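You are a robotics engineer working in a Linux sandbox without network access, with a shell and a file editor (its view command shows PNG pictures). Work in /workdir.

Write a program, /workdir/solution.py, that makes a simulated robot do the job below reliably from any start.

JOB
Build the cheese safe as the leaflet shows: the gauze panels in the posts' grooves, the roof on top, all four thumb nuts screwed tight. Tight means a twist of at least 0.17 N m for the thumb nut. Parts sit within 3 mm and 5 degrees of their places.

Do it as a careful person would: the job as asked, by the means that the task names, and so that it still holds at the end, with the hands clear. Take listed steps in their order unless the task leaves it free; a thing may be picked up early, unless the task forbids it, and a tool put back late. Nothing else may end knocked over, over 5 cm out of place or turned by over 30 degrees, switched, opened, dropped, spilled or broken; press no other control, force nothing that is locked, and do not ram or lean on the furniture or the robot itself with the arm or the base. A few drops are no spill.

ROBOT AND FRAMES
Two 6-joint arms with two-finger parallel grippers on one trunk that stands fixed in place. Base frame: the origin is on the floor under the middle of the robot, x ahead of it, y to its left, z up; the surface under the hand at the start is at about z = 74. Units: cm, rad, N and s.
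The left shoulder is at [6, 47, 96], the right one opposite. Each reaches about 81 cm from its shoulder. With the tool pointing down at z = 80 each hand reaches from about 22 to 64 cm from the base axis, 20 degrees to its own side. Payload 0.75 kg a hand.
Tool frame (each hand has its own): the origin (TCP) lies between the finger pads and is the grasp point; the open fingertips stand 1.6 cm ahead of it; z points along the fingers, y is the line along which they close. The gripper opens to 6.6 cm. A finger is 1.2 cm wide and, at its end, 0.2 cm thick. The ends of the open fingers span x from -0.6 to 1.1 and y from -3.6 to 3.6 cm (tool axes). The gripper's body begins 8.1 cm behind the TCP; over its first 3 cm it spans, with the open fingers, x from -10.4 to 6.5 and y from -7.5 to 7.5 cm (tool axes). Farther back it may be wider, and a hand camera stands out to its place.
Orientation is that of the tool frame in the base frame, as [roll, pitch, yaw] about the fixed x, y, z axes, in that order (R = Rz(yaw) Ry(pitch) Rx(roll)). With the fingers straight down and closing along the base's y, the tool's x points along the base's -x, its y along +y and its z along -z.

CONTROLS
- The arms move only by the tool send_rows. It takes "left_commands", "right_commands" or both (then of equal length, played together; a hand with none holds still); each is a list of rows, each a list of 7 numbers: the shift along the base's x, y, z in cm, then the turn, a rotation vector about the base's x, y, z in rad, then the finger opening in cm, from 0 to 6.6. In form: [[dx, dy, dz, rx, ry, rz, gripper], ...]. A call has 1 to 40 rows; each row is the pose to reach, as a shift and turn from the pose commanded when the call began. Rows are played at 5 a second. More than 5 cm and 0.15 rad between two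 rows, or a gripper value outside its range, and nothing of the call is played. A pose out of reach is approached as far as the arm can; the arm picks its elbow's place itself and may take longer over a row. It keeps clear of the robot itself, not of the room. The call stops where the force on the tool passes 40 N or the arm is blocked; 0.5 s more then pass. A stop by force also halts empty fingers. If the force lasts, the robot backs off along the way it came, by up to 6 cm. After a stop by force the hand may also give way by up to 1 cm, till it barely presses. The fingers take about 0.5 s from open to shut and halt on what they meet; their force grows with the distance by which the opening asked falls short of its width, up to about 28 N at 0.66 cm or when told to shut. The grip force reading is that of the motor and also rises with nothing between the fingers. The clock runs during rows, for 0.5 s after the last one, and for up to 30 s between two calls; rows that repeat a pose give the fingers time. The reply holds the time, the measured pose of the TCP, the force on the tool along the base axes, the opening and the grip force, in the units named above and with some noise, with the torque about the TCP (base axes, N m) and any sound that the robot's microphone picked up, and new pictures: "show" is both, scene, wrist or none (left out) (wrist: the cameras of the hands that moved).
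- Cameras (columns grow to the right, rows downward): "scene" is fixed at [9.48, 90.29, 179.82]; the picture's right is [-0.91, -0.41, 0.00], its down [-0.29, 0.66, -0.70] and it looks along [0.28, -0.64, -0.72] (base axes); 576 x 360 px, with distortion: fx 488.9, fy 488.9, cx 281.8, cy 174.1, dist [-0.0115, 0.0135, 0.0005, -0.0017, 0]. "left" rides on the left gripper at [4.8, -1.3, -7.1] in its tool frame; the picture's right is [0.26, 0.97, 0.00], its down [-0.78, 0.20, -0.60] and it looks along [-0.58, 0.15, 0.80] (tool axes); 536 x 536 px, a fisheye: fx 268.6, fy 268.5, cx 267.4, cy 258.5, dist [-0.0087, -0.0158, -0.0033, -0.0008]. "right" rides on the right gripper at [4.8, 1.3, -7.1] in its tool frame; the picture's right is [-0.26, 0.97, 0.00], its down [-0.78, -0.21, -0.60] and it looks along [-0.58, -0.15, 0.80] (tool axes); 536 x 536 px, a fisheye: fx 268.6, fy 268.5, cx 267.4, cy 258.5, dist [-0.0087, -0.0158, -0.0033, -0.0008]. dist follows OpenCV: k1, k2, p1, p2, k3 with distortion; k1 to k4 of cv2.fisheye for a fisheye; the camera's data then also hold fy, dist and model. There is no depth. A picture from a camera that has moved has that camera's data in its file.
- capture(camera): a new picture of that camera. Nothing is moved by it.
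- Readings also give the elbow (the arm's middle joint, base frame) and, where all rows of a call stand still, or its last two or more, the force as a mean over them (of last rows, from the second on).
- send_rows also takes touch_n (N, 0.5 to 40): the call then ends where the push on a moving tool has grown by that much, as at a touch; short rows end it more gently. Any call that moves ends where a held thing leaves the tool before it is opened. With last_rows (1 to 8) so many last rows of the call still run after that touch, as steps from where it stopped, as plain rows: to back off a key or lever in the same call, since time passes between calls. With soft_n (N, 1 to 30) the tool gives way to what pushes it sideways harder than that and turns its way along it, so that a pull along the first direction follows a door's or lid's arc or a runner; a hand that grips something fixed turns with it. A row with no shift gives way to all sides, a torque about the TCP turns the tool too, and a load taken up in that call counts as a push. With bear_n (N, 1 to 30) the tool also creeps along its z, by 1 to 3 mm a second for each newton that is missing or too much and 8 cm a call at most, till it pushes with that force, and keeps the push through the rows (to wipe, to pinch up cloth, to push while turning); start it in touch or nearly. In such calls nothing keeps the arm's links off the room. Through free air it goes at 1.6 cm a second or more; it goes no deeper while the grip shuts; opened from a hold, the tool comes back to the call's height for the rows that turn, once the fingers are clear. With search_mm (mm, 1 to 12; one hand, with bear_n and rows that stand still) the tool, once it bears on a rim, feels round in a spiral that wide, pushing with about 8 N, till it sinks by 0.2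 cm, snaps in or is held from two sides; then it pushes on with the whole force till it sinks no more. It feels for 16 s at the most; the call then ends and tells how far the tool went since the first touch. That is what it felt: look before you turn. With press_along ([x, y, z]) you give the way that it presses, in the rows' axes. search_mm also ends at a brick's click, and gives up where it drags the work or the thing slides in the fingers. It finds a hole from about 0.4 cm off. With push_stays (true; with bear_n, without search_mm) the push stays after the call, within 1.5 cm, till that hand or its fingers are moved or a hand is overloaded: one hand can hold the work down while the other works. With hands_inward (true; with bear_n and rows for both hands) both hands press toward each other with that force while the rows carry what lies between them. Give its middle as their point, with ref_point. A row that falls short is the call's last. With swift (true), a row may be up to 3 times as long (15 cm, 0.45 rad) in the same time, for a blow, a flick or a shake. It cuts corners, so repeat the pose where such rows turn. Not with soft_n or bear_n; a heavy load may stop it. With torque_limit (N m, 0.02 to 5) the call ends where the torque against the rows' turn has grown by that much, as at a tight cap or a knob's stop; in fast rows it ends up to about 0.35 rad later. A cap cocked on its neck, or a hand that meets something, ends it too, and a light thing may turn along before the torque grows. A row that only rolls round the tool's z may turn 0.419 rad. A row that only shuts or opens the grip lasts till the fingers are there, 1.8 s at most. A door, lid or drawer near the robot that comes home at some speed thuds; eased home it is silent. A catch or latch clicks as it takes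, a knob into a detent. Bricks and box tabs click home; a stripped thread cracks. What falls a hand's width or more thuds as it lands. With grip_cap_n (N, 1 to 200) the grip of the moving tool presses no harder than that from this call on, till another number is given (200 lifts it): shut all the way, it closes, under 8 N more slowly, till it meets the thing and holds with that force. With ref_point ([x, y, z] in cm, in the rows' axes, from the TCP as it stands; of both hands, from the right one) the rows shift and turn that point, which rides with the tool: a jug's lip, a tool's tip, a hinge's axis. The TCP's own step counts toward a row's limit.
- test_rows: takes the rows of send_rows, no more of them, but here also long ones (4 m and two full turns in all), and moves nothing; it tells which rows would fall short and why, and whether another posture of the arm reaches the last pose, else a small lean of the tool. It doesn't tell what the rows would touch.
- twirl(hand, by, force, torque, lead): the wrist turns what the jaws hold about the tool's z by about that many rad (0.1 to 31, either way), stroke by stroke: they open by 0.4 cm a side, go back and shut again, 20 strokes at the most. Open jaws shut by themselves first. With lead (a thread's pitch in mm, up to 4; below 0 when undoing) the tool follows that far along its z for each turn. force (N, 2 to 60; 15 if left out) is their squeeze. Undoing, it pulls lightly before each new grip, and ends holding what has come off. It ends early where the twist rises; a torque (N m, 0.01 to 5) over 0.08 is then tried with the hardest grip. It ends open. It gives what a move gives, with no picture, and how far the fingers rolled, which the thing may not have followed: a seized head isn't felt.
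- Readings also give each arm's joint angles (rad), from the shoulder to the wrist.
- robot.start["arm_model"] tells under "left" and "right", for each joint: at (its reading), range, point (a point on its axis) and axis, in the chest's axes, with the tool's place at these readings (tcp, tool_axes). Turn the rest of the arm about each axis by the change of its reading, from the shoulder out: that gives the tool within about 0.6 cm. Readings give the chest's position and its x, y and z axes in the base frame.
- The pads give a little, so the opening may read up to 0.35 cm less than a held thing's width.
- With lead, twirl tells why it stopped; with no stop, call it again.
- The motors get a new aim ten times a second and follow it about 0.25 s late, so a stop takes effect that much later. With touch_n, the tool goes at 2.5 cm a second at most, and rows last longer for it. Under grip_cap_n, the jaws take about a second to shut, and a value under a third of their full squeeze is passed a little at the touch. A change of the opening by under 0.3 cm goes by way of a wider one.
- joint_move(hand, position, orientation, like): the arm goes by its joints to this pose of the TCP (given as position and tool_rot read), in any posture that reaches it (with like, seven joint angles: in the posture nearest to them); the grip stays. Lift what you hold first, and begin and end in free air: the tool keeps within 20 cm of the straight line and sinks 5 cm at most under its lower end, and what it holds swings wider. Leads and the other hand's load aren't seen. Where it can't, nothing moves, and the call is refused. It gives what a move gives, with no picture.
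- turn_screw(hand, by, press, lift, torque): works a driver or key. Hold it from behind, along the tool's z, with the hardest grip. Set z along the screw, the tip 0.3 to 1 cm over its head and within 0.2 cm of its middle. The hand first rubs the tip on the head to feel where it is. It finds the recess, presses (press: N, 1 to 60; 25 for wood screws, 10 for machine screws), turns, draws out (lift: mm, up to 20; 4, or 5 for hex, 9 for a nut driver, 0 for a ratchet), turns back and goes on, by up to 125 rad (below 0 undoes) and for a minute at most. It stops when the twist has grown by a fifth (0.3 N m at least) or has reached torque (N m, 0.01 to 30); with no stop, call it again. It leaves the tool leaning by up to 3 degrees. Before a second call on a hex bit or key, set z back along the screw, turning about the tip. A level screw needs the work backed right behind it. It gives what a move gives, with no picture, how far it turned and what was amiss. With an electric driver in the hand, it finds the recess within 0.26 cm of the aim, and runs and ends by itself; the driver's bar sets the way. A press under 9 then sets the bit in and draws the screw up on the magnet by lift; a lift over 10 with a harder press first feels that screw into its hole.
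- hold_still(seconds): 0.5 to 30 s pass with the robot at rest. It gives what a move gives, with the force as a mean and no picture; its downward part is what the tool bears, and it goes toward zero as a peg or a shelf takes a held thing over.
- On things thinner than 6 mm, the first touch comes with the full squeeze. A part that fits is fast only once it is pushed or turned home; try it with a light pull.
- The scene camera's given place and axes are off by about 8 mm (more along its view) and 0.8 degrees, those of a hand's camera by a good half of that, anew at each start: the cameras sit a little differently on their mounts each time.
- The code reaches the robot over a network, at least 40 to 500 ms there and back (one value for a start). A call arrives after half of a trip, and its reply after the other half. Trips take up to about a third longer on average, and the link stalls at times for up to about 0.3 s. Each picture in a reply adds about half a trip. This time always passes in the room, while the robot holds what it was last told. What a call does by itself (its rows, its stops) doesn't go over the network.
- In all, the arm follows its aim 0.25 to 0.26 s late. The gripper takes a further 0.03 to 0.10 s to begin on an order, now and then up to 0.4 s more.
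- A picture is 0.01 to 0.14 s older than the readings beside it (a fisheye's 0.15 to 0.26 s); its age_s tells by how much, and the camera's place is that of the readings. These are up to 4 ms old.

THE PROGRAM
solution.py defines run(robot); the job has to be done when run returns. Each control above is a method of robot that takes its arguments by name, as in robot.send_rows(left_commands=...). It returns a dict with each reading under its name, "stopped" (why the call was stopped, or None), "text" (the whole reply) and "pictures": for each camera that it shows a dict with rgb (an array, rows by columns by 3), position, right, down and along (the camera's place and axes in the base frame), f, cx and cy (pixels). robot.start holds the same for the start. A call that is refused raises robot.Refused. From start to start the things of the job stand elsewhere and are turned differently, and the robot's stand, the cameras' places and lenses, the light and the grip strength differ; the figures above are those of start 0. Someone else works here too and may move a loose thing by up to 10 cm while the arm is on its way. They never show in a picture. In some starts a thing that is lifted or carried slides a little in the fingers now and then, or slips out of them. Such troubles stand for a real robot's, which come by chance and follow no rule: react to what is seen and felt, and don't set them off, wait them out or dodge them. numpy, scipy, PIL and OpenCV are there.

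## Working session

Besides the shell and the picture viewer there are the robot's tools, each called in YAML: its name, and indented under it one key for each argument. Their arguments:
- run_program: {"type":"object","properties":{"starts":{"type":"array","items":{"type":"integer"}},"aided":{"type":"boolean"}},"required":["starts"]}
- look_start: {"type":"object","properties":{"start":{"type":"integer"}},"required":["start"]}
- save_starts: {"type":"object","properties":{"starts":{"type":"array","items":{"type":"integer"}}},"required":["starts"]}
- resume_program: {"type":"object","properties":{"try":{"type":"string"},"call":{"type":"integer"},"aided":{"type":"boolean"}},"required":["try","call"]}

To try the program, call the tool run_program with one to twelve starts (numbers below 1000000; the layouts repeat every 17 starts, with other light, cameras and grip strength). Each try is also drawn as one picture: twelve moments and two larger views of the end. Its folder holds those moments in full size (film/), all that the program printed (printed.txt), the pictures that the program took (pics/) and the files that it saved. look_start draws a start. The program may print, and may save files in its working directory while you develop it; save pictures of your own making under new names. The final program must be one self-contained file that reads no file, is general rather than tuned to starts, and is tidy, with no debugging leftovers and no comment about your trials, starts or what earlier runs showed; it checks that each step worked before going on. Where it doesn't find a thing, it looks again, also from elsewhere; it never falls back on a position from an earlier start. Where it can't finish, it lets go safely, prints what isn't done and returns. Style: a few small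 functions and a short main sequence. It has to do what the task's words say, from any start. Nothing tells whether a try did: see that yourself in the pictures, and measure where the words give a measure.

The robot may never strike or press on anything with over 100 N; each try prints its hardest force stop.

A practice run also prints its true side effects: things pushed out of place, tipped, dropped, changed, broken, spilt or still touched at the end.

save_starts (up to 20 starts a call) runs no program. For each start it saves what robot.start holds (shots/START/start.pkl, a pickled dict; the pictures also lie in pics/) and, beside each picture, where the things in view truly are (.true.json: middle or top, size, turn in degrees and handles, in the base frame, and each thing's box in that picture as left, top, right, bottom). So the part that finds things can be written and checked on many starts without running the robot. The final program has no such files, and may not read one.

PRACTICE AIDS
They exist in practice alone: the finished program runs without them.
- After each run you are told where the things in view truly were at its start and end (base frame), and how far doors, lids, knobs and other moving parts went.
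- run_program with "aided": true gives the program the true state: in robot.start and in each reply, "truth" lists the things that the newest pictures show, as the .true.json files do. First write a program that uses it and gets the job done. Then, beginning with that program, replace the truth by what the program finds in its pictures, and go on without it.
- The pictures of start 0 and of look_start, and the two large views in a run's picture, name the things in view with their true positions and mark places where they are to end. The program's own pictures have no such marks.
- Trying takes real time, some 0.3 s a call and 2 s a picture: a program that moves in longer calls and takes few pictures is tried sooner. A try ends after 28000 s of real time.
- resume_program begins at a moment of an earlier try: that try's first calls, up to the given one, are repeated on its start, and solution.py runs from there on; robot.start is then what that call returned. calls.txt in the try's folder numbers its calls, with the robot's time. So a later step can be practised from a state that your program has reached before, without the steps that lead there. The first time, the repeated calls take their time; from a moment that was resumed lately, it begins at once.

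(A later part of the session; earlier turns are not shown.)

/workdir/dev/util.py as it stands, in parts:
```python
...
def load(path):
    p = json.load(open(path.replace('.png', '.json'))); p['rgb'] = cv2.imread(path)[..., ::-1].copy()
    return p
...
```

```bash
cd /workdir && grep -v '  view\|STATE' runs/031_start72/trace.txt | sed -E 's/ +/ /g' | sed -n '8,60p' | cut -c1-170; echo; grep -v '  view\|STATE' runs/031_start73/trace.txt | sed -E 's/ +/ /g' | grep -E '^c(4[6-9]|5[0-9]|6[0-6]|8[4-9]|9[0-9]|10[0-3]) '| cut -c1-170
```

```text
c8 t46 slide 0.36 0.00 left [-8.24 -8.02 0.77]
c11 t62 in [0.02 -0.10 -0.00|2 4 -5]
c13 t67 slid [-0.57 0.53 0.16|5 -5 37] [-1.89 1.65 0.00|0 -0 198] 1.53 [9.3, -10.4, -8.8]
c14 t70 slid [-0.27 0.17 0.00|-2 -1 22] [-0.49 0.35 -0.00|0 -0 47] 1.58 [-3.7, 10.6, 1.7]
c15 t73 slid [-0.06 0.03 -0.02|-0 2 -2] [-0.06 0.02 -0.01|0 -0 -2] 1.58 [-3.3, 8.2, 5.1]
c18 t79 site [33.94+6.83j] [-105.39] 15.33 15.33 edge 24.50 [0. 0. 1.45 0. ] [0. 0.72 0.41 0. ]
c18 t79 route post 15.32 left lean 12.00 [37.95 -3.09 75.99] True
c21 t94 pick post left [0.09 -0.04 0.14|-3 3 -2] 2.33
c24 t106 at post [0.14 0.16 2.58|0 4 -2] 2.59 in hand [-0.2 -0. 8.52] lean 11 0.76 2.33 [-9.4, 13.0, 1.7]
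c25 t110 at post [-0.10 0.01 0.17|-2 8 4] 0.17 in hand [-0.19 0. 8.51] lean 11 0.69 2.33 [2.9, -3.1, 3.6]
c26 t112 at post [-0.16 -0.04 0.03|-2 6 -1] 0.03 in hand [-0.18 0. 8.51] lean 11 0.70 2.33 [7.1, -8.1, 12.3]
c28 t117 placed [-0.03 -0.01 -0.01|-0 0 -7] 0.65 228
c28 t117 route post 4.36 left lean 12.00 [25.52 0.32 75.98] True
c31 t126 pick post left [0.08 0.01 0.09|4 1 1] 2.32
c33 t134 at post [0.05 -0.16 3.16|-4 -5 5] 3.17 in hand [ 0.24 -0. 8.56] lean 12 0.24 2.32 [1.5, -2.8, 4.0]
c34 t138 at post [-1.09 -0.60 0.52|-19 123 29] 0.64 in hand [0.64 0.17 9.83] lean 20 0.46 2.32 [3.2, -9.0, 19.5]
c35 t143 at post [0.06 -0.09 2.84|2 3 2] 2.85 in hand [0.64 0.17 9.85] lean 20 0.37 2.32 [4.8, -17.7, -2.6]
c36 t147 at post [-0.12 -0.27 1.65|-7 44 -8] 1.69 in hand [0.63 0.16 9.83] lean 24 0.41 2.29 [1.7, -3.2, 15.6]
c37 t150 at post [0.04 0.06 2.74|2 -2 6] 2.75 in hand [0.62 0.16 9.83] lean 23 0.36 2.29 [4.8, -17.7, -3.0]
c38 t154 at post [0.11 -0.10 1.61|-3 30 -6] 1.64 in hand [0.61 0.16 9.82] lean 26 0.40 2.29 [0.4, -5.9, 15.4]
c39 t158 at post [0.02 0.07 2.79|5 -2 3] 2.80 in hand [0.6 0.16 9.81] lean 26 0.43 2.29 [4.8, -17.3, -3.3]
c40 t162 at post [0.13 -0.35 1.57|-11 23 -6] 1.60 in hand [0.54 0.13 9.84] lean 28 0.41 2.29 [0.0, -1.9, 13.0]
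c41 t165 at post [0.23 0.26 2.86|12 -15 6] 2.88 in hand [0.48 0.11 9.86] lean 27 0.40 2.29 [4.6, -17.1, -3.6]
c42 t170 at post [0.13 -0.07 1.51|-3 34 -8] 1.54 in hand [0.46 0.12 9.86] lean 30 0.41 2.29 [0.1, -1.0, 14.5]
c43 t173 at post [0.10 -0.08 2.88|3 -12 -3] 2.90 in hand [0.45 0.12 9.85] lean 30 0.43 2.29 [4.2, -12.0, -5.1]
c44 t177 at post [0.07 -0.26 1.46|-5 15 -12] 1.48 in hand [0.42 0.11 9.86] lean 32 0.41 2.33 [-1.3, -1.8, 14.4]
c45 t180 at post [0.26 0.26 2.67|12 -8 -5] 2.69 in hand [0.25 0.07 9.95] lean 31 0.41 2.33 [4.4, -16.8, -3.7]
c46 t185 at post [0.34 -0.13 1.35|-3 -2 -11] 1.35 in hand [0.19 0.06 9.94] lean 32 0.48 2.33 [0.4, -0.3, 13.2]
c47 t188 at post [0.28 0.13 2.76|7 -15 -9] 2.78 in hand [ 0.04 0.02 10.01] lean 31 0.60 2.33 [5.1, -16.7, -4.3]
c48 t192 at post [0.35 0.04 1.28|-1 -2 -12] 1.28 in hand [ 0.02 0.03 10. ] lean 32 0.60 2.33 [-0.7, 0.1, 12.1]
c49 t196 at post [-0.02 -0.18 2.93|-5 2 -3] 2.94 in hand [0.03 0.03 9.99] lean 32 0.62 2.33 [-0.6, 6.2, 0.8]
c50 t200 at post [0.17 -0.31 1.28|0 3 -8] 1.28 in hand [0.03 0.03 9.98] lean 33 0.58 2.33 [-0.4, 0.8, 12.9]
c51 t203 at post [0.05 0.08 2.82|4 2 -3] 2.82 in hand [0.03 0.03 9.98] lean 34 0.60 2.33 [3.8, -17.0, -4.2]
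c52 t207 at post [0.08 -0.15 1.18|0 13 -8] 1.19 in hand [0.01 0.03 9.96] lean 35 0.64 2.33 [-1.7, 4.1, 11.7]
c53 t214 at post [-0.12 0.05 2.79|-2 -0 -12] 2.80 in hand [0.01 0.04 9.98] lean 35 0.82 2.33 [4.9, 0.5, 4.6]
c54 t218 at post [-0.07 0.05 0.56|-4 12 -3] 0.57 in hand [-0.03 0.04 9.97] lean 35 0.68 2.33 [3.9, 1.1, 5.0]
c55 t221 at post [0.10 0.05 0.02|0 -6 2] 0.02 in hand [0.01 0.04 9.98] lean 35 0.75 2.33 [-3.9, -0.7, 6.9]

c46 t163 placed [0.00 -0.00 -0.00|-4 -0 -2] 0.52 228
c46 t163 route post 23.88 left lean 24.00 [41.32 11.56 75.99] False
c50 t176 pick post left [0.00 -0.06 0.02|-3 5 -4] 2.31
c52 t182 at post [0.16 -0.01 2.93|-11 2 -17] 2.94 in hand [-0.02 0.26 8.72] lean 25 0.68 2.31 [3.0, -3.5, 5.8]
c53 t186 at post [0.15 0.24 1.31|-18 -4 -13] 1.33 in hand [-0.02 0.24 8.7 ] lean 27 0.65 2.31 [2.9, -2.6, 13.9]
c54 t191 at post [-0.02 0.03 2.82|-1 3 -1] 2.82 in hand [-0.03 0.22 8.7 ] lean 27 0.69 2.31 [10.0, -13.1, -3.4]
c55 t195 at post [0.17 0.19 1.32|-16 -3 -6] 1.34 in hand [-0.03 0.21 8.68] lean 28 0.61 2.31 [2.6, -2.2, 13.3]
c56 t198 at post [-0.00 0.02 2.86|-7 -2 1] 2.86 in hand [-0.03 0.21 8.68] lean 29 0.68 2.31 [11.4, -13.4, -3.5]
c57 t202 at post [0.24 0.28 1.34|-21 -5 -10] 1.36 in hand [-0.04 0.18 8.64] lean 31 0.61 2.31 [1.7, -1.1, 15.4]
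c58 t206 at post [-0.11 0.19 2.86|13 2 4] 2.87 in hand [-0.04 0.17 8.62] lean 31 0.70 2.31 [7.6, -10.1, -4.7]
c59 t211 at post [0.10 -0.09 1.18|-30 -6 -6] 1.21 in hand [-0.04 0.17 8.6 ] lean 33 0.60 2.31 [0.3, -1.1, 12.3]
c60 t215 at post [0.02 0.42 2.84|32 -2 -1] 2.87 in hand [-0.05 0.18 8.56] lean 32 0.67 2.31 [10.1, -13.3, -3.7]
c61 t219 at post [0.10 0.10 1.21|-28 -2 -5] 1.23 in hand [-0.05 0.15 8.54] lean 34 0.62 2.31 [-0.2, -1.9, 11.6]
c62 t223 at post [-0.01 0.04 2.82|0 -2 1] 2.82 in hand [-0.05 0.15 8.54] lean 34 0.61 2.31 [10.6, -12.9, -4.9]
c63 t227 at post [-0.00 -0.05 0.56|-32 -4 -1] 0.59 in hand [-0.05 0.12 8.51] lean 36 0.58 2.31 [2.4, -2.9, 5.4]
c64 t230 at post [0.05 -0.02 0.05|-8 -3 -3] 0.06 in hand [-0.05 0.1 8.51] lean 37 0.57 2.31 [-1.6, 2.9, 9.0]
c66 t236 placed [0.02 -0.01 0.04|3 -0 8] 0.62 202
c66 t236 route post 0.79 left lean 0.00 [25.57 -3. 75.99] True
c84 t294 placed [-0.03 0.00 0.02|-1 2 1] 0.59 192
c84 t294 route post 33.34 left lean 36.00 [28.4 13.9 75.99] True
c87 t304 pick post left [0.29 0.06 0.13|-3 5 4] 2.30
c89 t310 at post [0.06 0.06 3.02|7 -11 16] 3.03 in hand [0.01 0.16 8.44] lean 35 0.54 2.30 [1.2, -2.8, 6.3]
c90 t314 at post [0.14 -0.19 1.10|-60 0 1] 1.15 in hand [0.01 0.1 8.49] lean 39 0.44 2.30 [-0.6, 0.5, 13.8]
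c91 t319 at post [0.13 -0.05 2.99|-30 -6 9] 3.02 in hand [ 0.02 -0.01 8.58] lean 41 0.49 2.30 [5.2, -11.8, -5.9]
c92 t323 at post [0.17 0.34 1.18|15 4 -3] 1.19 in hand [ 0.02 -0.03 8.53] lean 41 0.50 2.30 [-0.5, 0.7, 12.2]
c93 t327 at post [0.04 -0.16 2.98|-28 -1 1] 3.00 in hand [ 0.02 -0.05 8.53] lean 43 0.51 2.30 [3.0, -13.3, -5.9]
c94 t332 at post [0.11 0.38 1.20|-0 10 -11] 1.21 in hand [ 0.02 -0.09 8.46] lean 44 0.50 2.30 [0.1, -3.1, 13.7]
c95 t335 at post [-0.09 0.17 2.90|6 7 1] 2.91 in hand [ 0.02 -0.1 8.45] lean 44 0.52 2.30 [4.0, -11.5, -6.2]
c96 t339 at post [0.28 -0.03 1.20|-22 1 -9] 1.22 in hand [ 0.01 -0.12 8.42] lean 46 0.48 2.30 [0.0, -0.8, 14.9]
c97 t342 at post [0.00 0.23 3.03|30 3 2] 3.05 in hand [ 0.01 -0.13 8.39] lean 44 0.65 2.30 [1.3, -3.0, 5.3]
c98 t346 at post [0.28 -0.10 1.20|-38 -2 -10] 1.23 in hand [ 0.01 -0.13 8.4 ] lean 47 0.47 2.30 [0.0, -0.7, 13.8]
c99 t350 at post [-0.06 0.22 3.02|24 4 4] 3.05 in hand [ 0.01 -0.14 8.36] lean 46 0.61 2.30 [2.1, -1.4, 4.5]
c100 t355 at post [0.05 -0.11 0.54|-11 -7 3] 0.56 in hand [ 0.01 -0.13 8.33] lean 46 0.52 2.30 [-1.6, -2.7, 5.9]
c101 t358 at post [0.05 -0.05 -0.01|-8 1 -2] -0.01 in hand [ 0.01 -0.13 8.31] lean 47 0.53 2.30 [-0.6, 0.5, 10.0]
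c103 t364 placed [0.02 -0.03 0.02|5 -0 -7] 0.62 202
c103 t364 route panel 6.09 left lean 20.00 [31.74 -3.94 75.98] True
```

```bash
cd /workdir && cat dev/mont.py | head -20; python3 dev/mont.py runs/031_start72/v033.jpg runs/031_start72/v034.jpg runs/031_start72/v037.jpg runs/031_start72/v049.jpg -c 2; grep -E '^c3[2-7] ' runs/031_start72/trace.txt | grep view | cut -c1-200
```

```text
import sys
from PIL import Image, ImageDraw
def mont(files,out,cols=3,scale=1.0,crop=None):
    ims=[Image.open(f).convert('RGB') for f in files]
    if crop: ims=[i.crop(crop) for i in ims]
    ims=[i.resize((int(i.width*scale),int(i.height*scale)),Image.LANCZOS) for i in ims]
    w=max(i.width for i in ims);h=max(i.height for i in ims)
    cols=min(cols,len(ims))
    W=Image.new('RGB',(w*cols,h*((len(ims)+cols-1)//cols)))
    for k,i in enumerate(ims):
        ImageDraw.Draw(i).text((2,2),files[k].split('/')[-1][:-4],fill=(255,255,0))
        W.paste(i,(w*(k%cols),h*(k//cols)))
    W.save(out)
if __name__=='__main__':
    import argparse
    a=argparse.ArgumentParser(); a.add_argument('files',nargs='+'); a.add_argument('-o',default='/workdir/pics/m.png'); a.add_argument('-c',type=int,default=3); a.add_argument('-s',type=float,default=1.0); a.add_argument('--crop')
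    a=a.parse_args()
    mont(a.files,a.o,a.c,a.s,tuple(map(int,a.crop.split(','))) if a.crop else None)
c33 t134   view l fing 0.98 (base:0.89/291 post:0.83/76) LOST(post:0.24/303) (roof:0.92/25)
c34 t138   view l fing 0.99 (base:0.87/312 post:0.65/74) (post:0.46/250) (roof:0.89/18)
c35 t143   view l fing 1.00 (base:0.93/345 post:0.76/67) (post:0.37/278) (roof:0.98/89)
c36 t147   view l fing 0.93 (base:0.93/348 post:0.70/83) (post:0.41/279) (roof:0.97/86)
c37 t150   view l fing 0.97 (base:0.94/375 post:0.62/58) (post:0.36/280) (roof:1.00/96)
```

View /workdir/pics/m.png

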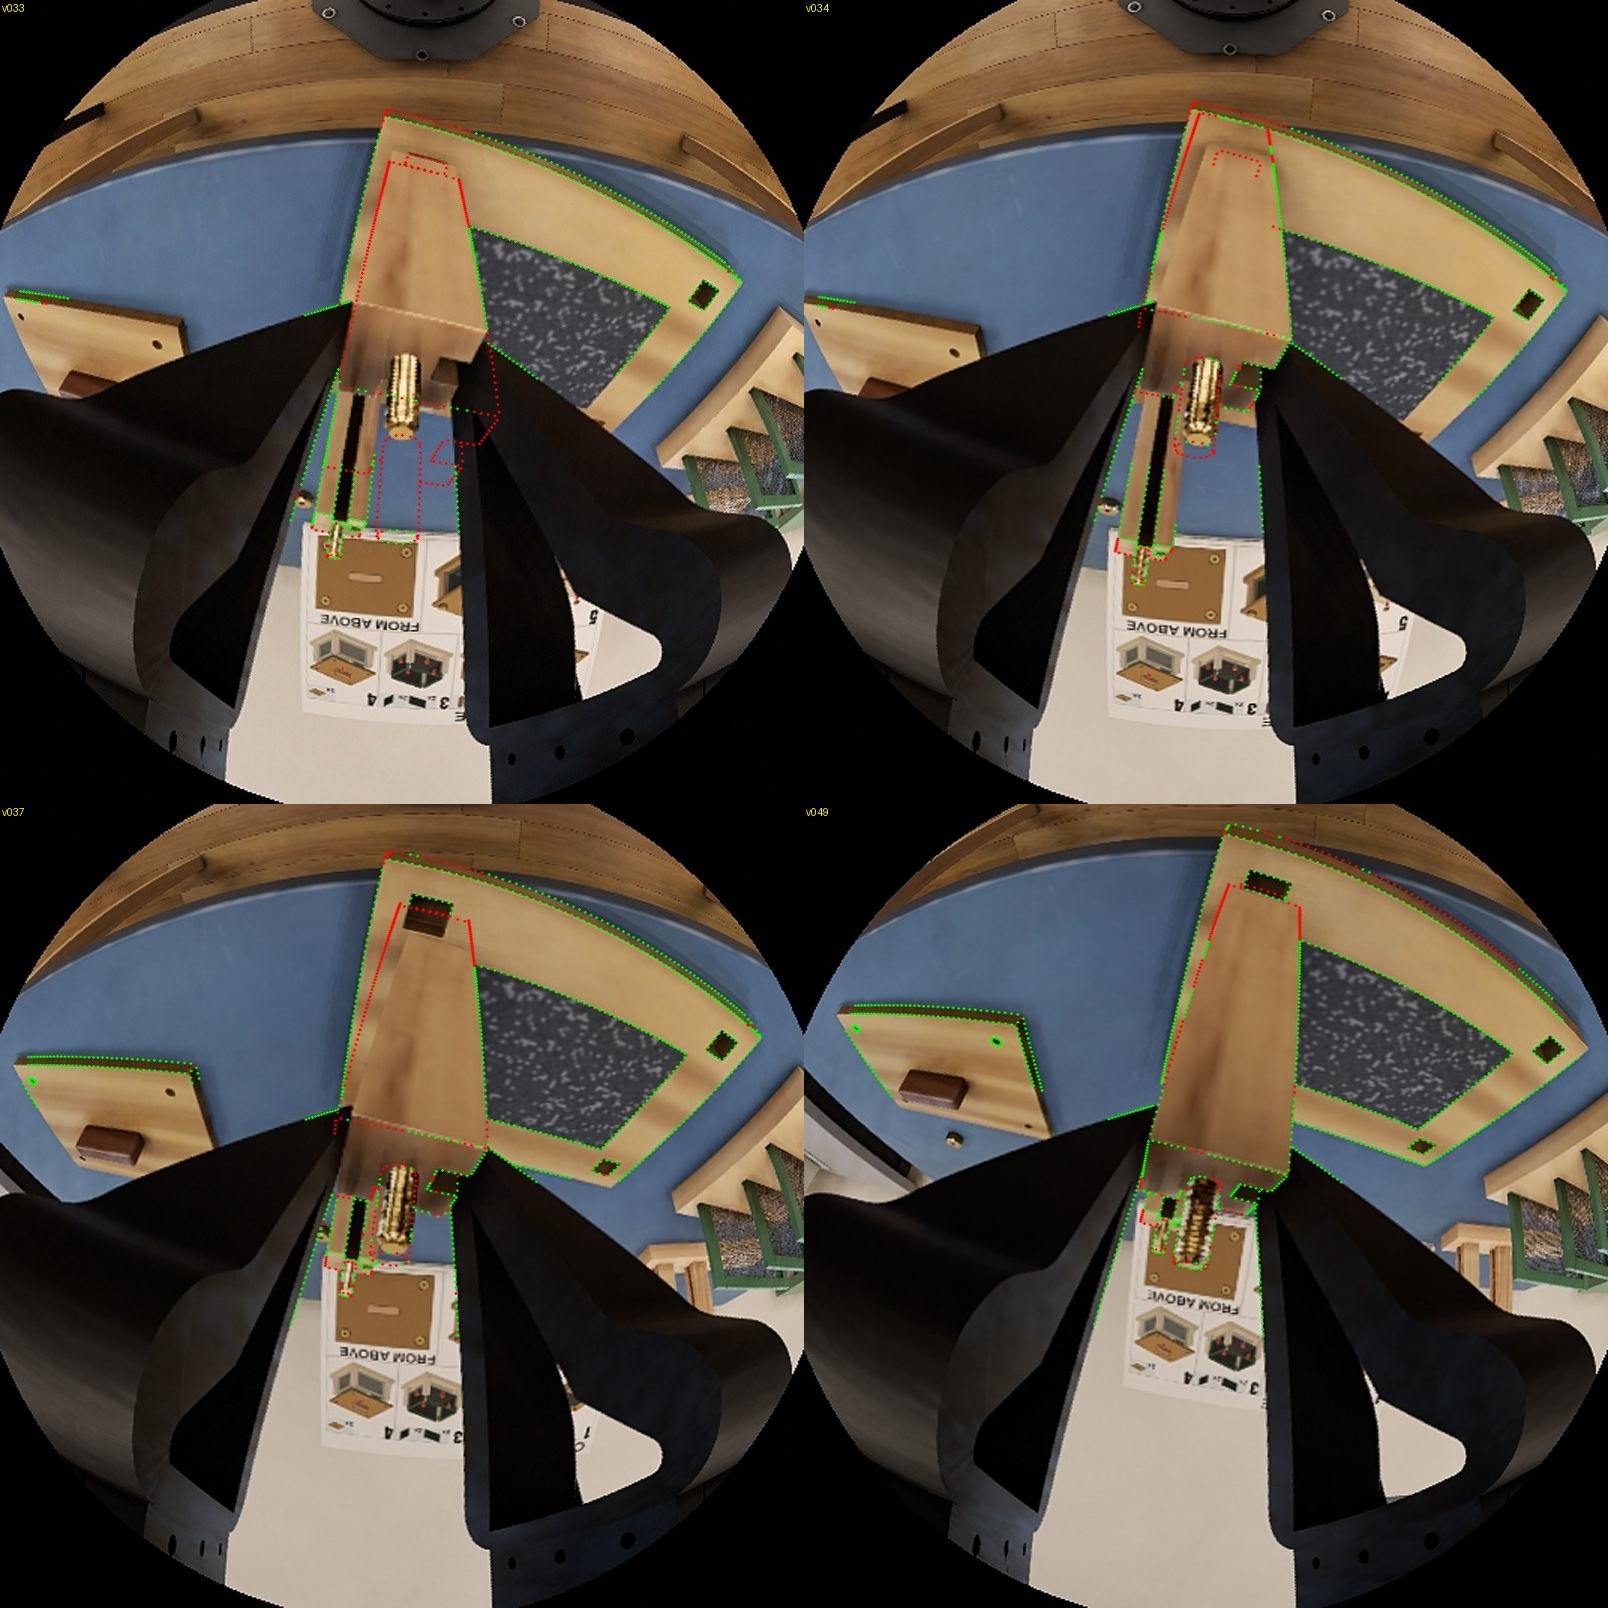

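```bash
cd /workdir && grep -v '  view\|STATE' runs/031_start71/trace.txt | sed -E 's/ +/ /g; s/ nut \[\].*//' | awk '{c=substr($1,2)+0; if((c>=113&&c<=186)||(c>=254&&c<=272)||(c>=345&&c<=360)||(c>=380&&c<=400)) print}' | cut -c1-150
```

```text
c113 t427 placed [0.00 0.02 0.00|2 -1 2] 0.60 105
c113 t427 route nut 36.02 right lean 15.00 [29.11 4.37 86.79] False
c117 t440 pick nut right [-0.33 0.11 -0.24|0 -11 1] 2.24
c119 t447 at nut [-0.17 -0.10 1.63|0 5 -1] 1.63 in hand [0.21 0.16 2.42] lean 16 0.70 2.24 [2.0, 4.1, 5.6]
c120 t451 at nut [-0.04 0.01 -0.10|3 6 -3] -0.10 in hand [0.23 0.17 2.41] lean 15 0.71 2.24 [2.0, 3.9, 8.3]
c122 t456 placed [-0.06 -0.02 -0.00|0 -0 0] 0.78 81
c122 t456 route nut 18.45 right lean 0.00 [39.07 -3.85 87.4 ] True
c125 t463 pick nut right [0.12 -0.01 0.22|-1 4 2] 2.24
c127 t468 at nut [0.04 0.04 1.54|1 -5 4] 1.55 in hand [-0.11 -0.03 1.67] lean 1 0.65 2.24 [3.2, 3.7, 5.5]
c128 t471 at nut [0.01 -0.17 0.02|1 5 0] 0.03 in hand [-0.11 -0.03 1.66] lean 0 0.67 2.24 [2.4, 4.5, 5.0]
c129 t475 stroke 2.73 tz 0.03 roll 2.836 lead6 14 gap 2.24 gf 31.60 tool [0.09 0.11 1.66] [-8.7, -10.1, -5.8]
c131 t478 placed [0.03 0.02 -0.00|0 0 -0] 0.65 79
c131 t478 route nut 12.88 right lean 0.00 [26.57 -0.1 87.39] True
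c134 t489 pick nut right [-0.06 0.04 -0.03|2 0 3] 2.36
c136 t493 STOP stopped in row 9 (right hand): the held thing left the tool; the commanded pose is now the measured one
c136 t493 SLIPPED
c138 t496 route nut 13.03 right lean 0.00 [26.57 -0.1 87.39] True
c141 t505 pick nut right [-0.19 0.02 -0.05|-2 -6 2] 2.22
c143 t512 at nut [0.09 -0.01 1.53|1 -3 -0] 1.54 in hand [0.12 0.03 1.92] lean 0 0.75 2.22 [1.3, 1.7, 4.5]
c144 t516 at nut [-0.03 -0.04 -0.25|-1 5 -2] -0.25 in hand [0.13 0.03 1.91] lean 1 0.78 2.22 [2.5, 6.2, 5.1]
c145 t519 stroke 3.02 tz 0.02 roll 2.844 lead6 6 gap 2.22 gf 32.00 tool [-0.01 -0.16 1.91] [0.5, 0.4, -1.8]
c147 t523 placed [0.04 -0.13 -0.00|0 -0 -0] 0.35 74
c147 t523 route nut 24.51 right lean 15.00 [29. 4.25 86.82] False
c150 t533 pick nut right [0.02 -0.06 -0.06|4 -0 5] 2.23
c152 t540 at nut [-0.13 0.24 1.43|0 6 4] 1.43 in hand [-0.18 0.02 2.39] lean 15 0.74 2.22 [2.3, 3.7, 5.4]
c153 t544 at nut [0.08 0.04 -0.08|2 -7 5] -0.08 in hand [-0.16 0.02 2.38] lean 15 0.88 2.22 [0.9, -0.6, 8.3]
c155 t549 placed [-0.12 -0.03 -0.00|0 -0 -0] 0.77 86
c155 t549 route nut 8.05 left lean 0.00 [43.83 12.27 87.42] True
c159 t564 pick nut left [0.03 0.13 -0.05|-0 -3 3] 2.20
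c161 t569 at nut [-0.10 -0.03 1.60|8 -6 -3] 1.61 in hand [0.12 0.04 2.04] lean 1 0.76 2.20 [4.3, -4.1, 5.1]
c162 t573 at nut [-0.10 -0.08 -0.02|2 4 4] -0.01 in hand [0.13 0.03 2.04] lean 1 0.76 2.20 [10.7, -9.4, 12.4]
c163 t577 stroke 2.73 tz 0.02 roll 2.839 lead6 -11 gap 2.20 gf 32.30 tool [0.07 0.03 2.05] [-9.6, 10.1, -3.5]
c165 t580 placed [-0.06 0.08 0.00|-0 -0 -0] 0.19 54
c165 t580 route nut 24.28 right lean 15.00 [29.13 4.36 86.82] False
c169 t597 pick nut right [-0.14 -0.05 0.04|-1 1 1] 2.27
c171 t605 at nut [-0.37 0.11 1.29|-2 -7 3] 1.30 in hand [-0.11 0.02 2.41] lean 16 0.82 2.26 [1.0, 1.6, 5.1]
c172 t608 at nut [-0.11 -0.01 -0.06|-3 -17 4] -0.04 in hand [-0.11 0.02 2.4 ] lean 17 0.73 2.26 [2.5, 2.4, 7.8]
c174 t613 placed [0.07 -0.00 0.00|0 0 -0] 0.71 84
c174 t613 route nut 7.66 left lean 0.00 [31.49 16.1 87.4 ] True
c178 t627 pick nut left [-0.15 0.16 -0.04|-1 -4 -3] 2.36
c180 t632 at nut [-0.09 -0.06 1.60|2 -4 -6] 1.61 in hand [-0.1 -0.04 1.94] lean 0 0.65 2.36 [1.6, -2.5, 5.8]
c181 t635 at nut [-0.02 -0.09 -0.02|7 -0 4] -0.01 in hand [-0.09 -0.02 1.96] lean 1 0.67 2.36 [3.0, -2.6, 11.5]
c182 t639 stroke 2.88 tz 0.07 roll 2.836 lead6 -15 gap 2.26 gf 30.70 tool [-0.11 0.11 1.96] [-4.1, 6.1, -1.1]
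c184 t643 placed [0.03 -0.06 -0.00|0 0 -0] 0.66 53
c255 t821 placed [0.04 -0.15 -0.00|0 0 -0] 0.74 54
c259 t834 stroke 5.48 tz 0.04 roll 2.845 lead6 -6 gap 2.36 gf 32.20 tool [-0.03 -0.33 1.19] [-7.4, 6.7, -2.7]
c260 t839 regrip tz -0.06 roll -2.846 lead6 3 gap 2.23 gf 31.90 tool [-0.04 -0.18 1.03] [7.0, -6.0, 0.7]
c261 t843 stroke 11.16 tz 0.04 roll 2.838 lead6 -12 gap 2.22 gf 32.00 tool [-0.07 -0.21 1.08] [-6.4, 4.7, 0.5]
c262 t848 regrip tz -0.09 roll -2.843 lead6 6 gap 2.36 gf 32.20 tool [0.07 0. 1.13] [11.6, -9.5, -0.2]
c263 t851 stroke 16.84 tz 0.08 roll 2.838 lead6 -12 gap 2.22 gf 32.80 tool [0.27 0.14 1.14] [-12.7, 11.6, -1.1]
c264 t856 regrip tz -0.06 roll -2.845 lead6 4 gap 2.29 gf 32.20 tool [0.1 0.1 1.21] [10.2, -6.3, 0.4]
c265 t860 stroke 22.53 tz 0.07 roll 2.846 lead6 -4 gap 2.24 gf 32.10 tool [0.36 0.2 1.17] [-4.2, 4.0, -0.6]
c266 t865 regrip tz -0.07 roll -2.844 lead6 5 gap 2.23 gf 31.60 tool [0.12 0.18 1.22] [8.7, -6.0, 0.7]
c267 t868 stroke 28.22 tz 0.02 roll 2.840 lead6 -10 gap 2.20 gf 32.00 tool [0.3 0.28 1.17] [2.6, -0.6, -0.2]
c268 t873 regrip tz -0.03 roll -2.846 lead6 3 gap 2.26 gf 32.20 tool [0.11 0.23 1.34] [4.4, -0.3, -0.3]
c269 t876 stroke 32.69 tz 0.06 roll 1.626 lead6 -10 gap 2.25 gf 32.20 tool [0.47 0.42 1.31] [1.4, 1.5, 0.3]
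c270 t878 stroke 32.85 tz 0.05 roll 1.783 lead6 -3 gap 2.25 gf 32.30 tool [0.47 0.4 1.31] [4.1, -0.4, -0.2]
c271 t878 stroke 33.00 tz 0.11 roll 1.931 lead6 -5 gap 2.25 gf 32.10 tool [0.46 0.38 1.31] [5.0, -1.0, 0.0]
c272 t880 stroke 33.15 tz 0.05 roll 2.083 lead6 -3 gap 2.25 gf 31.70 tool [0.44 0.38 1.31] [-4.7, 4.5, 0.1]
c345 t965 stroke 43.77 tz 0.11 roll 1.342 lead6 -9 gap 1.99 gf 32.30 tool [0.72 0.79 1.66] [0.2, 5.9, -0.9]
c346 t966 stroke 43.92 tz 0.10 roll 1.488 lead6 -13 gap 2.00 gf 32.00 tool [0.76 0.8 1.66] [11.1, -1.7, 0.6]
c347 t968 stroke 44.07 tz 0.14 roll 1.642 lead6 -9 gap 2.00 gf 31.60 tool [0.8 0.8 1.66] [7.1, 0.9, 0.3]
c348 t968 stroke 44.22 tz 0.11 roll 1.786 lead6 -15 gap 2.00 gf 31.90 tool [0.81 0.8 1.67] [6.4, 2.0, -1.1]
c349 t970 stroke 44.37 tz 0.12 roll 1.938 lead6 -13 gap 1.99 gf 31.80 tool [0.81 0.8 1.67] [6.5, 0.5, -0.5]
c350 t971 stroke 44.52 tz 0.16 roll 2.086 lead6 -15 gap 1.99 gf 32.30 tool [0.8 0.78 1.68] [2.1, 4.3, -0.5]
c351 t972 stroke 44.67 tz 0.11 roll 2.239 lead6 -12 gap 1.94 gf 32.30 tool [0.79 0.75 1.69] [6.6, 1.4, 0.3]
c351 t972 TWIST [] 44.67
c353 t975 placed [0.21 0.01 -0.00|0 0 0] 0.48 44
c358 t994 stroke 44.81 tz 0.15 roll -2.887 lead6 -16 gap 2.21 gf 32.40 tool [-0.11 0.21 1.16] [-1.9, 1.6, 3.4]
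c359 t995 stroke 44.95 tz 0.23 roll -2.739 lead6 -18 gap 2.21 gf 31.80 tool [-0.06 0.23 1.14] [-3.3, 2.6, 2.1]
c360 t996 stroke 45.02 tz 0.24 roll -2.672 lead6 -21 gap 2.21 gf 31.90 tool [-0.05 0.25 1.13] [-1.9, 3.1, 3.0]
c381 t1022 placed [0.01 -0.07 0.00|0 0 -0] 0.66 47
c386 t1038 stroke 6.04 tz -0.01 roll 2.841 lead6 9 gap 2.24 gf 31.60 tool [0.11 0.04 1.42] [-5.9, -12.2, -0.4]
c387 t1043 regrip tz -0.10 roll -2.843 lead6 -6 gap 2.34 gf 32.30 tool [0.11 0.06 1.18] [8.0, 18.6, 3.8]
c388 t1047 stroke 11.72 tz 0.06 roll 2.837 lead6 13 gap 2.22 gf 32.40 tool [0.02 0.1 1.19] [-3.0, -3.7, -0.7]
c389 t1052 regrip tz -0.05 roll -2.846 lead6 -4 gap 2.32 gf 32.00 tool [ 0.06 -0.02 1.18] [4.0, 8.6, -0.3]
c390 t1056 stroke 17.41 tz 0.07 roll 2.842 lead6 8 gap 2.32 gf 32.30 tool [0.07 0.02 1.19] [-2.2, -5.9, -0.5]
c391 t1061 regrip tz -0.06 roll -2.838 lead6 -11 gap 2.39 gf 32.30 tool [ 0.01 -0.06 1.27] [3.1, 7.2, 1.3]
c392 t1064 stroke 23.08 tz 0.03 roll 2.838 lead6 11 gap 2.39 gf 32.50 tool [ 0.04 -0.04 1.3 ] [-2.8, -7.1, 0.7]
c393 t1069 regrip tz -0.07 roll -2.844 lead6 -5 gap 2.38 gf 31.80 tool [0.08 0.06 1.45] [1.1, 2.6, -0.8]
c394 t1073 stroke 28.77 tz -0.02 roll 2.840 lead6 10 gap 2.38 gf 31.50 tool [0.07 0.09 1.47] [-3.7, -9.6, -0.4]
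c395 t1078 regrip tz 0.00 roll -2.844 lead6 -5 gap 2.23 gf 32.30 tool [0.01 0.05 1.36] [6.3, 15.8, 3.2]
c396 t1081 stroke 32.69 tz 0.03 roll 1.077 lead6 12 gap 2.23 gf 31.70 tool [0.16 0.13 1.38] [2.3, 3.2, 0.7]
c397 t1082 stroke 32.85 tz 0.04 roll 1.237 lead6 2 gap 2.23 gf 31.80 tool [0.13 0.14 1.39] [0.1, 0.4, 0.1]
c398 t1083 stroke 32.99 tz 0.08 roll 1.381 lead6 8 gap 2.23 gf 32.20 tool [0.13 0.13 1.39] [1.1, 0.9, -0.6]
c399 t1084 stroke 33.14 tz 0.05 roll 1.532 lead6 7 gap 2.23 gf 31.40 tool [0.14 0.12 1.38] [1.3, 3.4, 0.9]
c400 t1085 stroke 33.29 tz 0.06 roll 1.684 lead6 5 gap 2.23 gf 32.30 tool [0.14 0.11 1.39] [0.6, 0.7, -0.4]
```

```bash
cd /workdir && grep -v '  view\|STATE' runs/031_start71/trace.txt | sed -E 's/ +/ /g; s/ nut \[\].*//' | awk '{c=substr($1,2)+0; if((c>=273&&c<=345&&(c%4==0||$3=="regrip"))||(c>=361&&c<=379&&c%2==0)||(c>=400&&c<=730&&(c%12==0||$3!="stroke"))) print}' | cut -c1-130; ls runs/031_start71/v*.jpg | awk -F/ '{print $3}' | tr '\n' ' ' | cut -c 700-1200
```

```text
c276 t884 stroke 33.75 tz 0.08 roll 2.683 lead6 -3 gap 2.22 gf 31.80 tool [0.34 0.29 1.34] [-5.2, 5.7, 0.2]
c278 t890 regrip tz -0.08 roll -2.845 lead6 4 gap 2.25 gf 32.00 tool [0.2 0.16 1.35] [13.3, -9.4, 0.2]
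c280 t892 stroke 34.19 tz 0.04 roll -2.552 lead6 -4 gap 2.24 gf 31.70 tool [0.13 0.11 1.35] [3.4, -1.9, -0.4]
c284 t896 stroke 34.78 tz 0.06 roll -1.957 lead6 -8 gap 2.24 gf 32.30 tool [0. 0.05 1.32] [3.9, -1.6, 0.8]
c288 t901 stroke 35.38 tz 0.04 roll -1.356 lead6 -7 gap 2.24 gf 31.80 tool [-0.1 0.1 1.35] [9.8, -6.6, -1.0]
c292 t905 stroke 35.98 tz 0.09 roll -0.759 lead6 -11 gap 2.24 gf 31.50 tool [-0.05 0.23 1.32] [0.6, 0.4, 1.1]
c296 t909 stroke 36.59 tz 0.07 roll -0.155 lead6 -6 gap 2.24 gf 31.90 tool [0.03 0.32 1.35] [-6.4, 7.9, -2.0]
c300 t913 stroke 37.18 tz 0.12 roll 0.440 lead6 -11 gap 2.24 gf 32.00 tool [0.15 0.42 1.37] [-3.5, 6.6, 0.8]
c304 t918 stroke 37.78 tz 0.15 roll 1.042 lead6 -9 gap 2.24 gf 32.00 tool [0.29 0.44 1.35] [-0.1, 4.6, -0.2]
c308 t922 stroke 38.38 tz 0.05 roll 1.644 lead6 -7 gap 2.24 gf 32.20 tool [0.25 0.49 1.39] [2.9, 3.0, 0.1]
c312 t926 stroke 38.98 tz 0.05 roll 2.245 lead6 -6 gap 2.25 gf 31.80 tool [0.21 0.47 1.45] [-0.8, 3.9, 0.1]
c316 t931 stroke 39.59 tz 0.07 roll 2.849 lead6 -2 gap 2.25 gf 32.00 tool [0.12 0.31 1.45] [10.6, -6.5, 0.2]
c317 t936 regrip tz -0.05 roll -2.844 lead6 5 gap 2.11 gf 31.60 tool [0.07 0.03 1.59] [5.3, -3.1, 0.5]
c320 t939 stroke 40.02 tz 0.02 roll -2.408 lead6 -9 gap 2.12 gf 31.70 tool [ 0.01 -0.04 1.6 ] [12.7, -10.1, 1.0]
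c324 t943 stroke 40.62 tz 0.10 roll -1.808 lead6 -9 gap 2.12 gf 31.80 tool [-0.21 -0.02 1.57] [1.2, -1.5, 0.2]
c328 t947 stroke 41.22 tz 0.13 roll -1.215 lead6 -16 gap 2.07 gf 32.10 tool [-0.23 0.02 1.57] [-1.2, 1.1, 0.0]
c332 t952 stroke 41.83 tz 0.08 roll -0.605 lead6 -6 gap 2.06 gf 31.80 tool [-0.05 0.23 1.55] [0.6, 1.2, 1.1]
c336 t956 stroke 42.42 tz 0.11 roll -0.010 lead6 -11 gap 2.03 gf 32.00 tool [0.12 0.49 1.55] [4.4, -1.4, 1.7]
c340 t960 stroke 43.02 tz 0.05 roll 0.590 lead6 -11 gap 2.02 gf 32.20 tool [0.38 0.65 1.62] [6.3, 0.8, 1.4]
c344 t964 stroke 43.62 tz 0.09 roll 1.190 lead6 -11 gap 1.99 gf 32.30 tool [0.68 0.75 1.64] [9.9, -1.8, 0.8]
c362 t998 stroke 45.16 tz 0.25 roll -2.535 lead6 -24 gap 2.21 gf 31.90 tool [-0.01 0.26 1.11] [2.7, -2.1, 3.9]
c364 t1000 stroke 45.30 tz 0.24 roll -2.397 lead6 -26 gap 2.21 gf 32.20 tool [0.01 0.26 1.09] [0.4, 0.0, 2.3]
c366 t1002 stroke 45.44 tz 0.25 roll -2.252 lead6 -21 gap 2.21 gf 31.70 tool [0.04 0.27 1.09] [3.3, -2.1, 3.8]
c368 t1004 stroke 45.58 tz 0.32 roll -2.114 lead6 -23 gap 2.21 gf 31.10 tool [0.07 0.28 1.1 ] [-0.8, 1.3, 1.7]
c370 t1008 stroke 45.73 tz 0.27 roll -1.682 lead6 -21 gap 2.38 gf 31.70 tool [0.04 0.06 1.59] [0.2, -1.0, 0.3]
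c372 t1010 stroke 45.86 tz 0.26 roll -1.546 lead6 -24 gap 2.39 gf 31.90 tool [0.05 0.06 1.58] [10.5, -8.1, 3.7]
c374 t1013 regrip tz -0.04 roll -1.171 lead6 -5 gap 2.24 gf 31.80 tool [ 0.09 -0.03 1.56] [6.5, -6.5, 4.9]
c376 t1016 stroke 46.14 tz 0.37 roll -0.971 lead6 -25 gap 2.23 gf 31.70 tool [ 0.1 -0.02 1.56] [-5.2, 2.8, 0.5]
c378 t1018 stroke 46.28 tz 0.42 roll -0.833 lead6 -27 gap 2.23 gf 32.00 tool [ 0.11 -0.01 1.56] [-4.6, 2.7, 0.2]
c408 t1098 regrip tz 0.01 roll -2.847 lead6 -2 gap 2.22 gf 31.70 tool [ 0. -0.02 1.45] [1.5, 2.3, -0.1]
c420 t1111 stroke 36.14 tz -0.01 roll -1.053 lead6 4 gap 2.22 gf 32.50 tool [-0.07 0.09 1.45] [6.3, 14.9, 1.5]
c432 t1124 stroke 37.94 tz 0.03 roll 0.746 lead6 5 gap 2.22 gf 32.40 tool [0.1 0.01 1.54] [-0.9, -0.6, 0.0]
c444 t1136 stroke 39.74 tz 0.10 roll 2.543 lead6 8 gap 2.22 gf 32.50 tool [ 0.08 -0.08 1.63] [-4.4, -9.3, -0.5]
c447 t1144 regrip tz 0.01 roll -2.850 lead6 1 gap 2.33 gf 31.60 tool [0.09 0.07 1.67] [5.7, 12.9, 4.3]
c456 t1153 stroke 41.38 tz 0.07 roll -1.513 lead6 14 gap 2.20 gf 32.00 tool [ 0.11 -0.04 1.67] [2.5, 5.1, 0.8]
c468 t1166 stroke 43.18 tz 0.02 roll 0.290 lead6 10 gap 2.20 gf 31.80 tool [ 0.01 -0.01 1.66] [-2.5, -4.1, -0.2]
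c480 t1179 stroke 44.99 tz 0.02 roll 2.097 lead6 3 gap 2.20 gf 31.80 tool [-0.07 0.04 1.68] [1.2, 3.4, 0.7]
c486 t1189 regrip tz -0.08 roll -2.854 lead6 5 gap 2.24 gf 31.80 tool [0.14 0.13 1.79] [0.7, 1.4, 3.1]
c492 t1196 stroke 46.62 tz 0.08 roll -1.965 lead6 16 gap 2.22 gf 32.10 tool [ 0.43 -0. 1.78] [6.9, 10.0, 5.5]
c504 t1209 stroke 48.42 tz 0.10 roll -0.169 lead6 19 gap 2.23 gf 31.70 tool [ 0.02 -0.11 1.75] [-0.2, 1.3, 5.9]
c516 t1221 stroke 50.23 tz 0.03 roll 1.641 lead6 9 gap 2.23 gf 32.10 tool [-0.12 0.15 1.79] [-4.8, -8.8, -0.3]
c525 t1235 regrip tz -0.06 roll -2.856 lead6 7 gap 2.26 gf 31.60 tool [0.19 0.19 1.72] [2.8, 7.4, 4.1]
c528 t1238 stroke 51.87 tz 0.01 roll -2.415 lead6 16 gap 2.27 gf 32.10 tool [0.29 0.15 1.72] [-1.1, -4.1, 1.9]
c540 t1251 stroke 53.66 tz 0.10 roll -0.622 lead6 23 gap 2.21 gf 32.60 tool [ 0.15 -0.16 1.61] [5.6, 11.3, 11.9]
c552 t1264 stroke 55.47 tz 0.01 roll 1.190 lead6 11 gap 2.21 gf 31.90 tool [-0.17 0.13 1.62] [-4.1, -7.4, 0.6]
c564 t1281 regrip tz 0.01 roll -2.860 lead6 11 gap 2.26 gf 32.40 tool [0.1 0.13 1.52] [-3.5, -7.1, 0.7]
c576 t1294 stroke 58.90 tz 0.13 roll -1.074 lead6 25 gap 2.22 gf 31.90 tool [ 0.24 -0.03 1.42] [1.5, 3.0, 6.3]
c588 t1306 stroke 60.71 tz 0.06 roll 0.729 lead6 22 gap 2.22 gf 31.60 tool [-0.11 0.03 1.39] [-1.7, -3.7, 1.7]
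c600 t1319 stroke 62.51 tz 0.08 roll 2.536 lead6 14 gap 2.22 gf 31.70 tool [-0.03 0.17 1.42] [-5.3, -12.4, 0.7]
c603 t1326 regrip tz -0.05 roll -2.858 lead6 9 gap 2.28 gf 31.70 tool [0.14 0.15 1.35] [-2.3, -6.7, 0.4]
c612 t1336 stroke 64.15 tz 0.11 roll -1.517 lead6 18 gap 2.27 gf 32.00 tool [0.33 0.05 1.29] [2.5, 2.8, 6.0]
c624 t1349 stroke 65.94 tz 0.08 roll 0.277 lead6 24 gap 2.22 gf 31.90 tool [0.01 0.04 1.22] [-2.2, -4.4, 2.8]
c636 t1362 stroke 67.74 tz 0.05 roll 2.080 lead6 20 gap 2.22 gf 31.80 tool [-0.02 0.16 1.25] [-2.7, -4.3, 0.7]
c642 t1372 regrip tz -0.03 roll -2.860 lead6 10 gap 2.24 gf 31.60 tool [0.16 0.18 1.34] [2.3, 5.1, 5.9]
c648 t1378 stroke 69.38 tz 0.08 roll -1.973 lead6 23 gap 2.22 gf 31.60 tool [0.25 0.05 1.34] [3.2, 5.5, 6.1]
c660 t1391 stroke 71.17 tz 0.13 roll -0.180 lead6 31 gap 2.21 gf 32.20 tool [ 0.08 -0.01 1.22] [5.9, 12.5, 10.2]
c672 t1404 stroke 72.99 tz 0.01 roll 1.633 lead6 18 gap 2.21 gf 32.20 tool [-0.08 0.13 1.27] [-3.1, -7.0, -0.3]
c681 t1418 regrip tz -0.04 roll -2.866 lead6 17 gap 2.33 gf 32.00 tool [0.09 0.16 1.25] [5.0, 12.5, 8.8]
c684 t1421 stroke 74.62 tz 0.07 roll -2.424 lead6 25 gap 2.32 gf 31.90 tool [0.13 0.16 1.25] [-1.0, -2.7, 1.8]
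c696 t1434 stroke 76.42 tz 0.07 roll -0.627 lead6 28 gap 2.20 gf 31.70 tool [0.13 0.07 1.22] [1.5, 5.3, 5.6]
c708 t1447 stroke 78.22 tz 0.04 roll 1.173 lead6 28 gap 2.20 gf 32.90 tool [0.04 0.13 1.25] [-1.8, -4.5, 1.9]
c720 t1464 regrip tz -0.08 roll -2.862 lead6 13 gap 2.35 gf 31.90 tool [0.12 0.14 1.32] [-2.8, -7.5, 0.7]
c720 t1464 TWIST [] 79.87
c722 t1468 placed [0.04 -0.06 -0.00|0 0 -0] 0.59 63
.jpg v147.jpg v148.jpg v152.jpg v153.jpg v155.jpg v157.jpg v161.jpg v162.jpg v165.jpg v167.jpg v171.jpg v172.jpg v174.jpg v176.jpg v1788.jpg v1789.jpg v180.jpg v181.jpg v184.jpg v186.jpg v219.jpg v221.jpg v2321.jpg v2322.jpg v255.jpg v256.jpg v2854.jpg v2855.jpg v3387.jpg v353.jpg v355.jpg v381.jpg v383.jpg v722.jpg v723.jpg 
```

```bash
cd /workdir && ls runs/031_start71/pics | grep png | sort -n | tr '\n' ' ' | tail -c 900; python3 - <<'P'
import pickle,numpy as np,cv2
L=pickle.load(open('runs/031_start71/log.pkl','rb'))
C=[l for l in L if l['kind']=='call']
ims=[]
for c in (143,144,147,383,722,723,161,162,165,256,353,381):
    p=C[c-1]['reply']['pictures']; h=list(p)[0]; im=np.ascontiguousarray(p[h]['rgb'][...,:3])
    im=cv2.resize(im[110:330,160:380],None,fx=1.8,fy=1.8,interpolation=cv2.INTER_CUBIC); cv2.putText(im,str(c),(4,18),0,.6,(255,255,0),2); ims.append(im)
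cv2.imwrite('pics/m.png',np.vstack([np.hstack(ims[k:k+3]) for k in range(0,12,3)])[...,::-1])
import collections
skip = ('clock', 'left_', 'right_', 'chest', 'left joints', 'right joints', 'truth')
cnt=collections.Counter()
for i,c in enumerate(C):
    for l in c['reply']['text'].split('\n'):
        if not l.startswith(skip): cnt[l[:60]]+=1
print(cnt.most_common(12))
P
```

```text
129_left.png 130_right.png 131_left.png 133_left.png 136_right.png 140_right.png 141_left.png 142_right.png 144_left.png 145_right.png 146_left.png 148_right.png 150_right.png 155_right.png 156_right.png 158_right.png 159_right.png 164_right.png 165_right.png 168_right.png 169_right.png 174_right.png 175_right.png 176_right.png 177_right.png 181_right.png 182_right.png 186_right.png 187_right.png 191_right.png 192_right.png 195_right.png 197_left.png 201_left.png 202_left.png 206_left.png 208_right.png 212_right.png 214_right.png 216_right.png 218_left.png 222_left.png 223_left.png 227_left.png 229_right.png 264_right.png 266_left.png 302_left.png 303_left.png 403_left.png 406_left.png 432_left.png 434_right.png 780_right.png 781_right.png 1320_right.png 1321_right.png 1858_right.png 1859_right.png 2395_right.png 2396_right.png 2932_right.png 2933_right.png 3467_right.png 3468_right.png [('stopped in row 9 (right hand): the held thing left the tool;', 1), ('right hand out of reach, approached as far as the arm can: r', 1)]
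```

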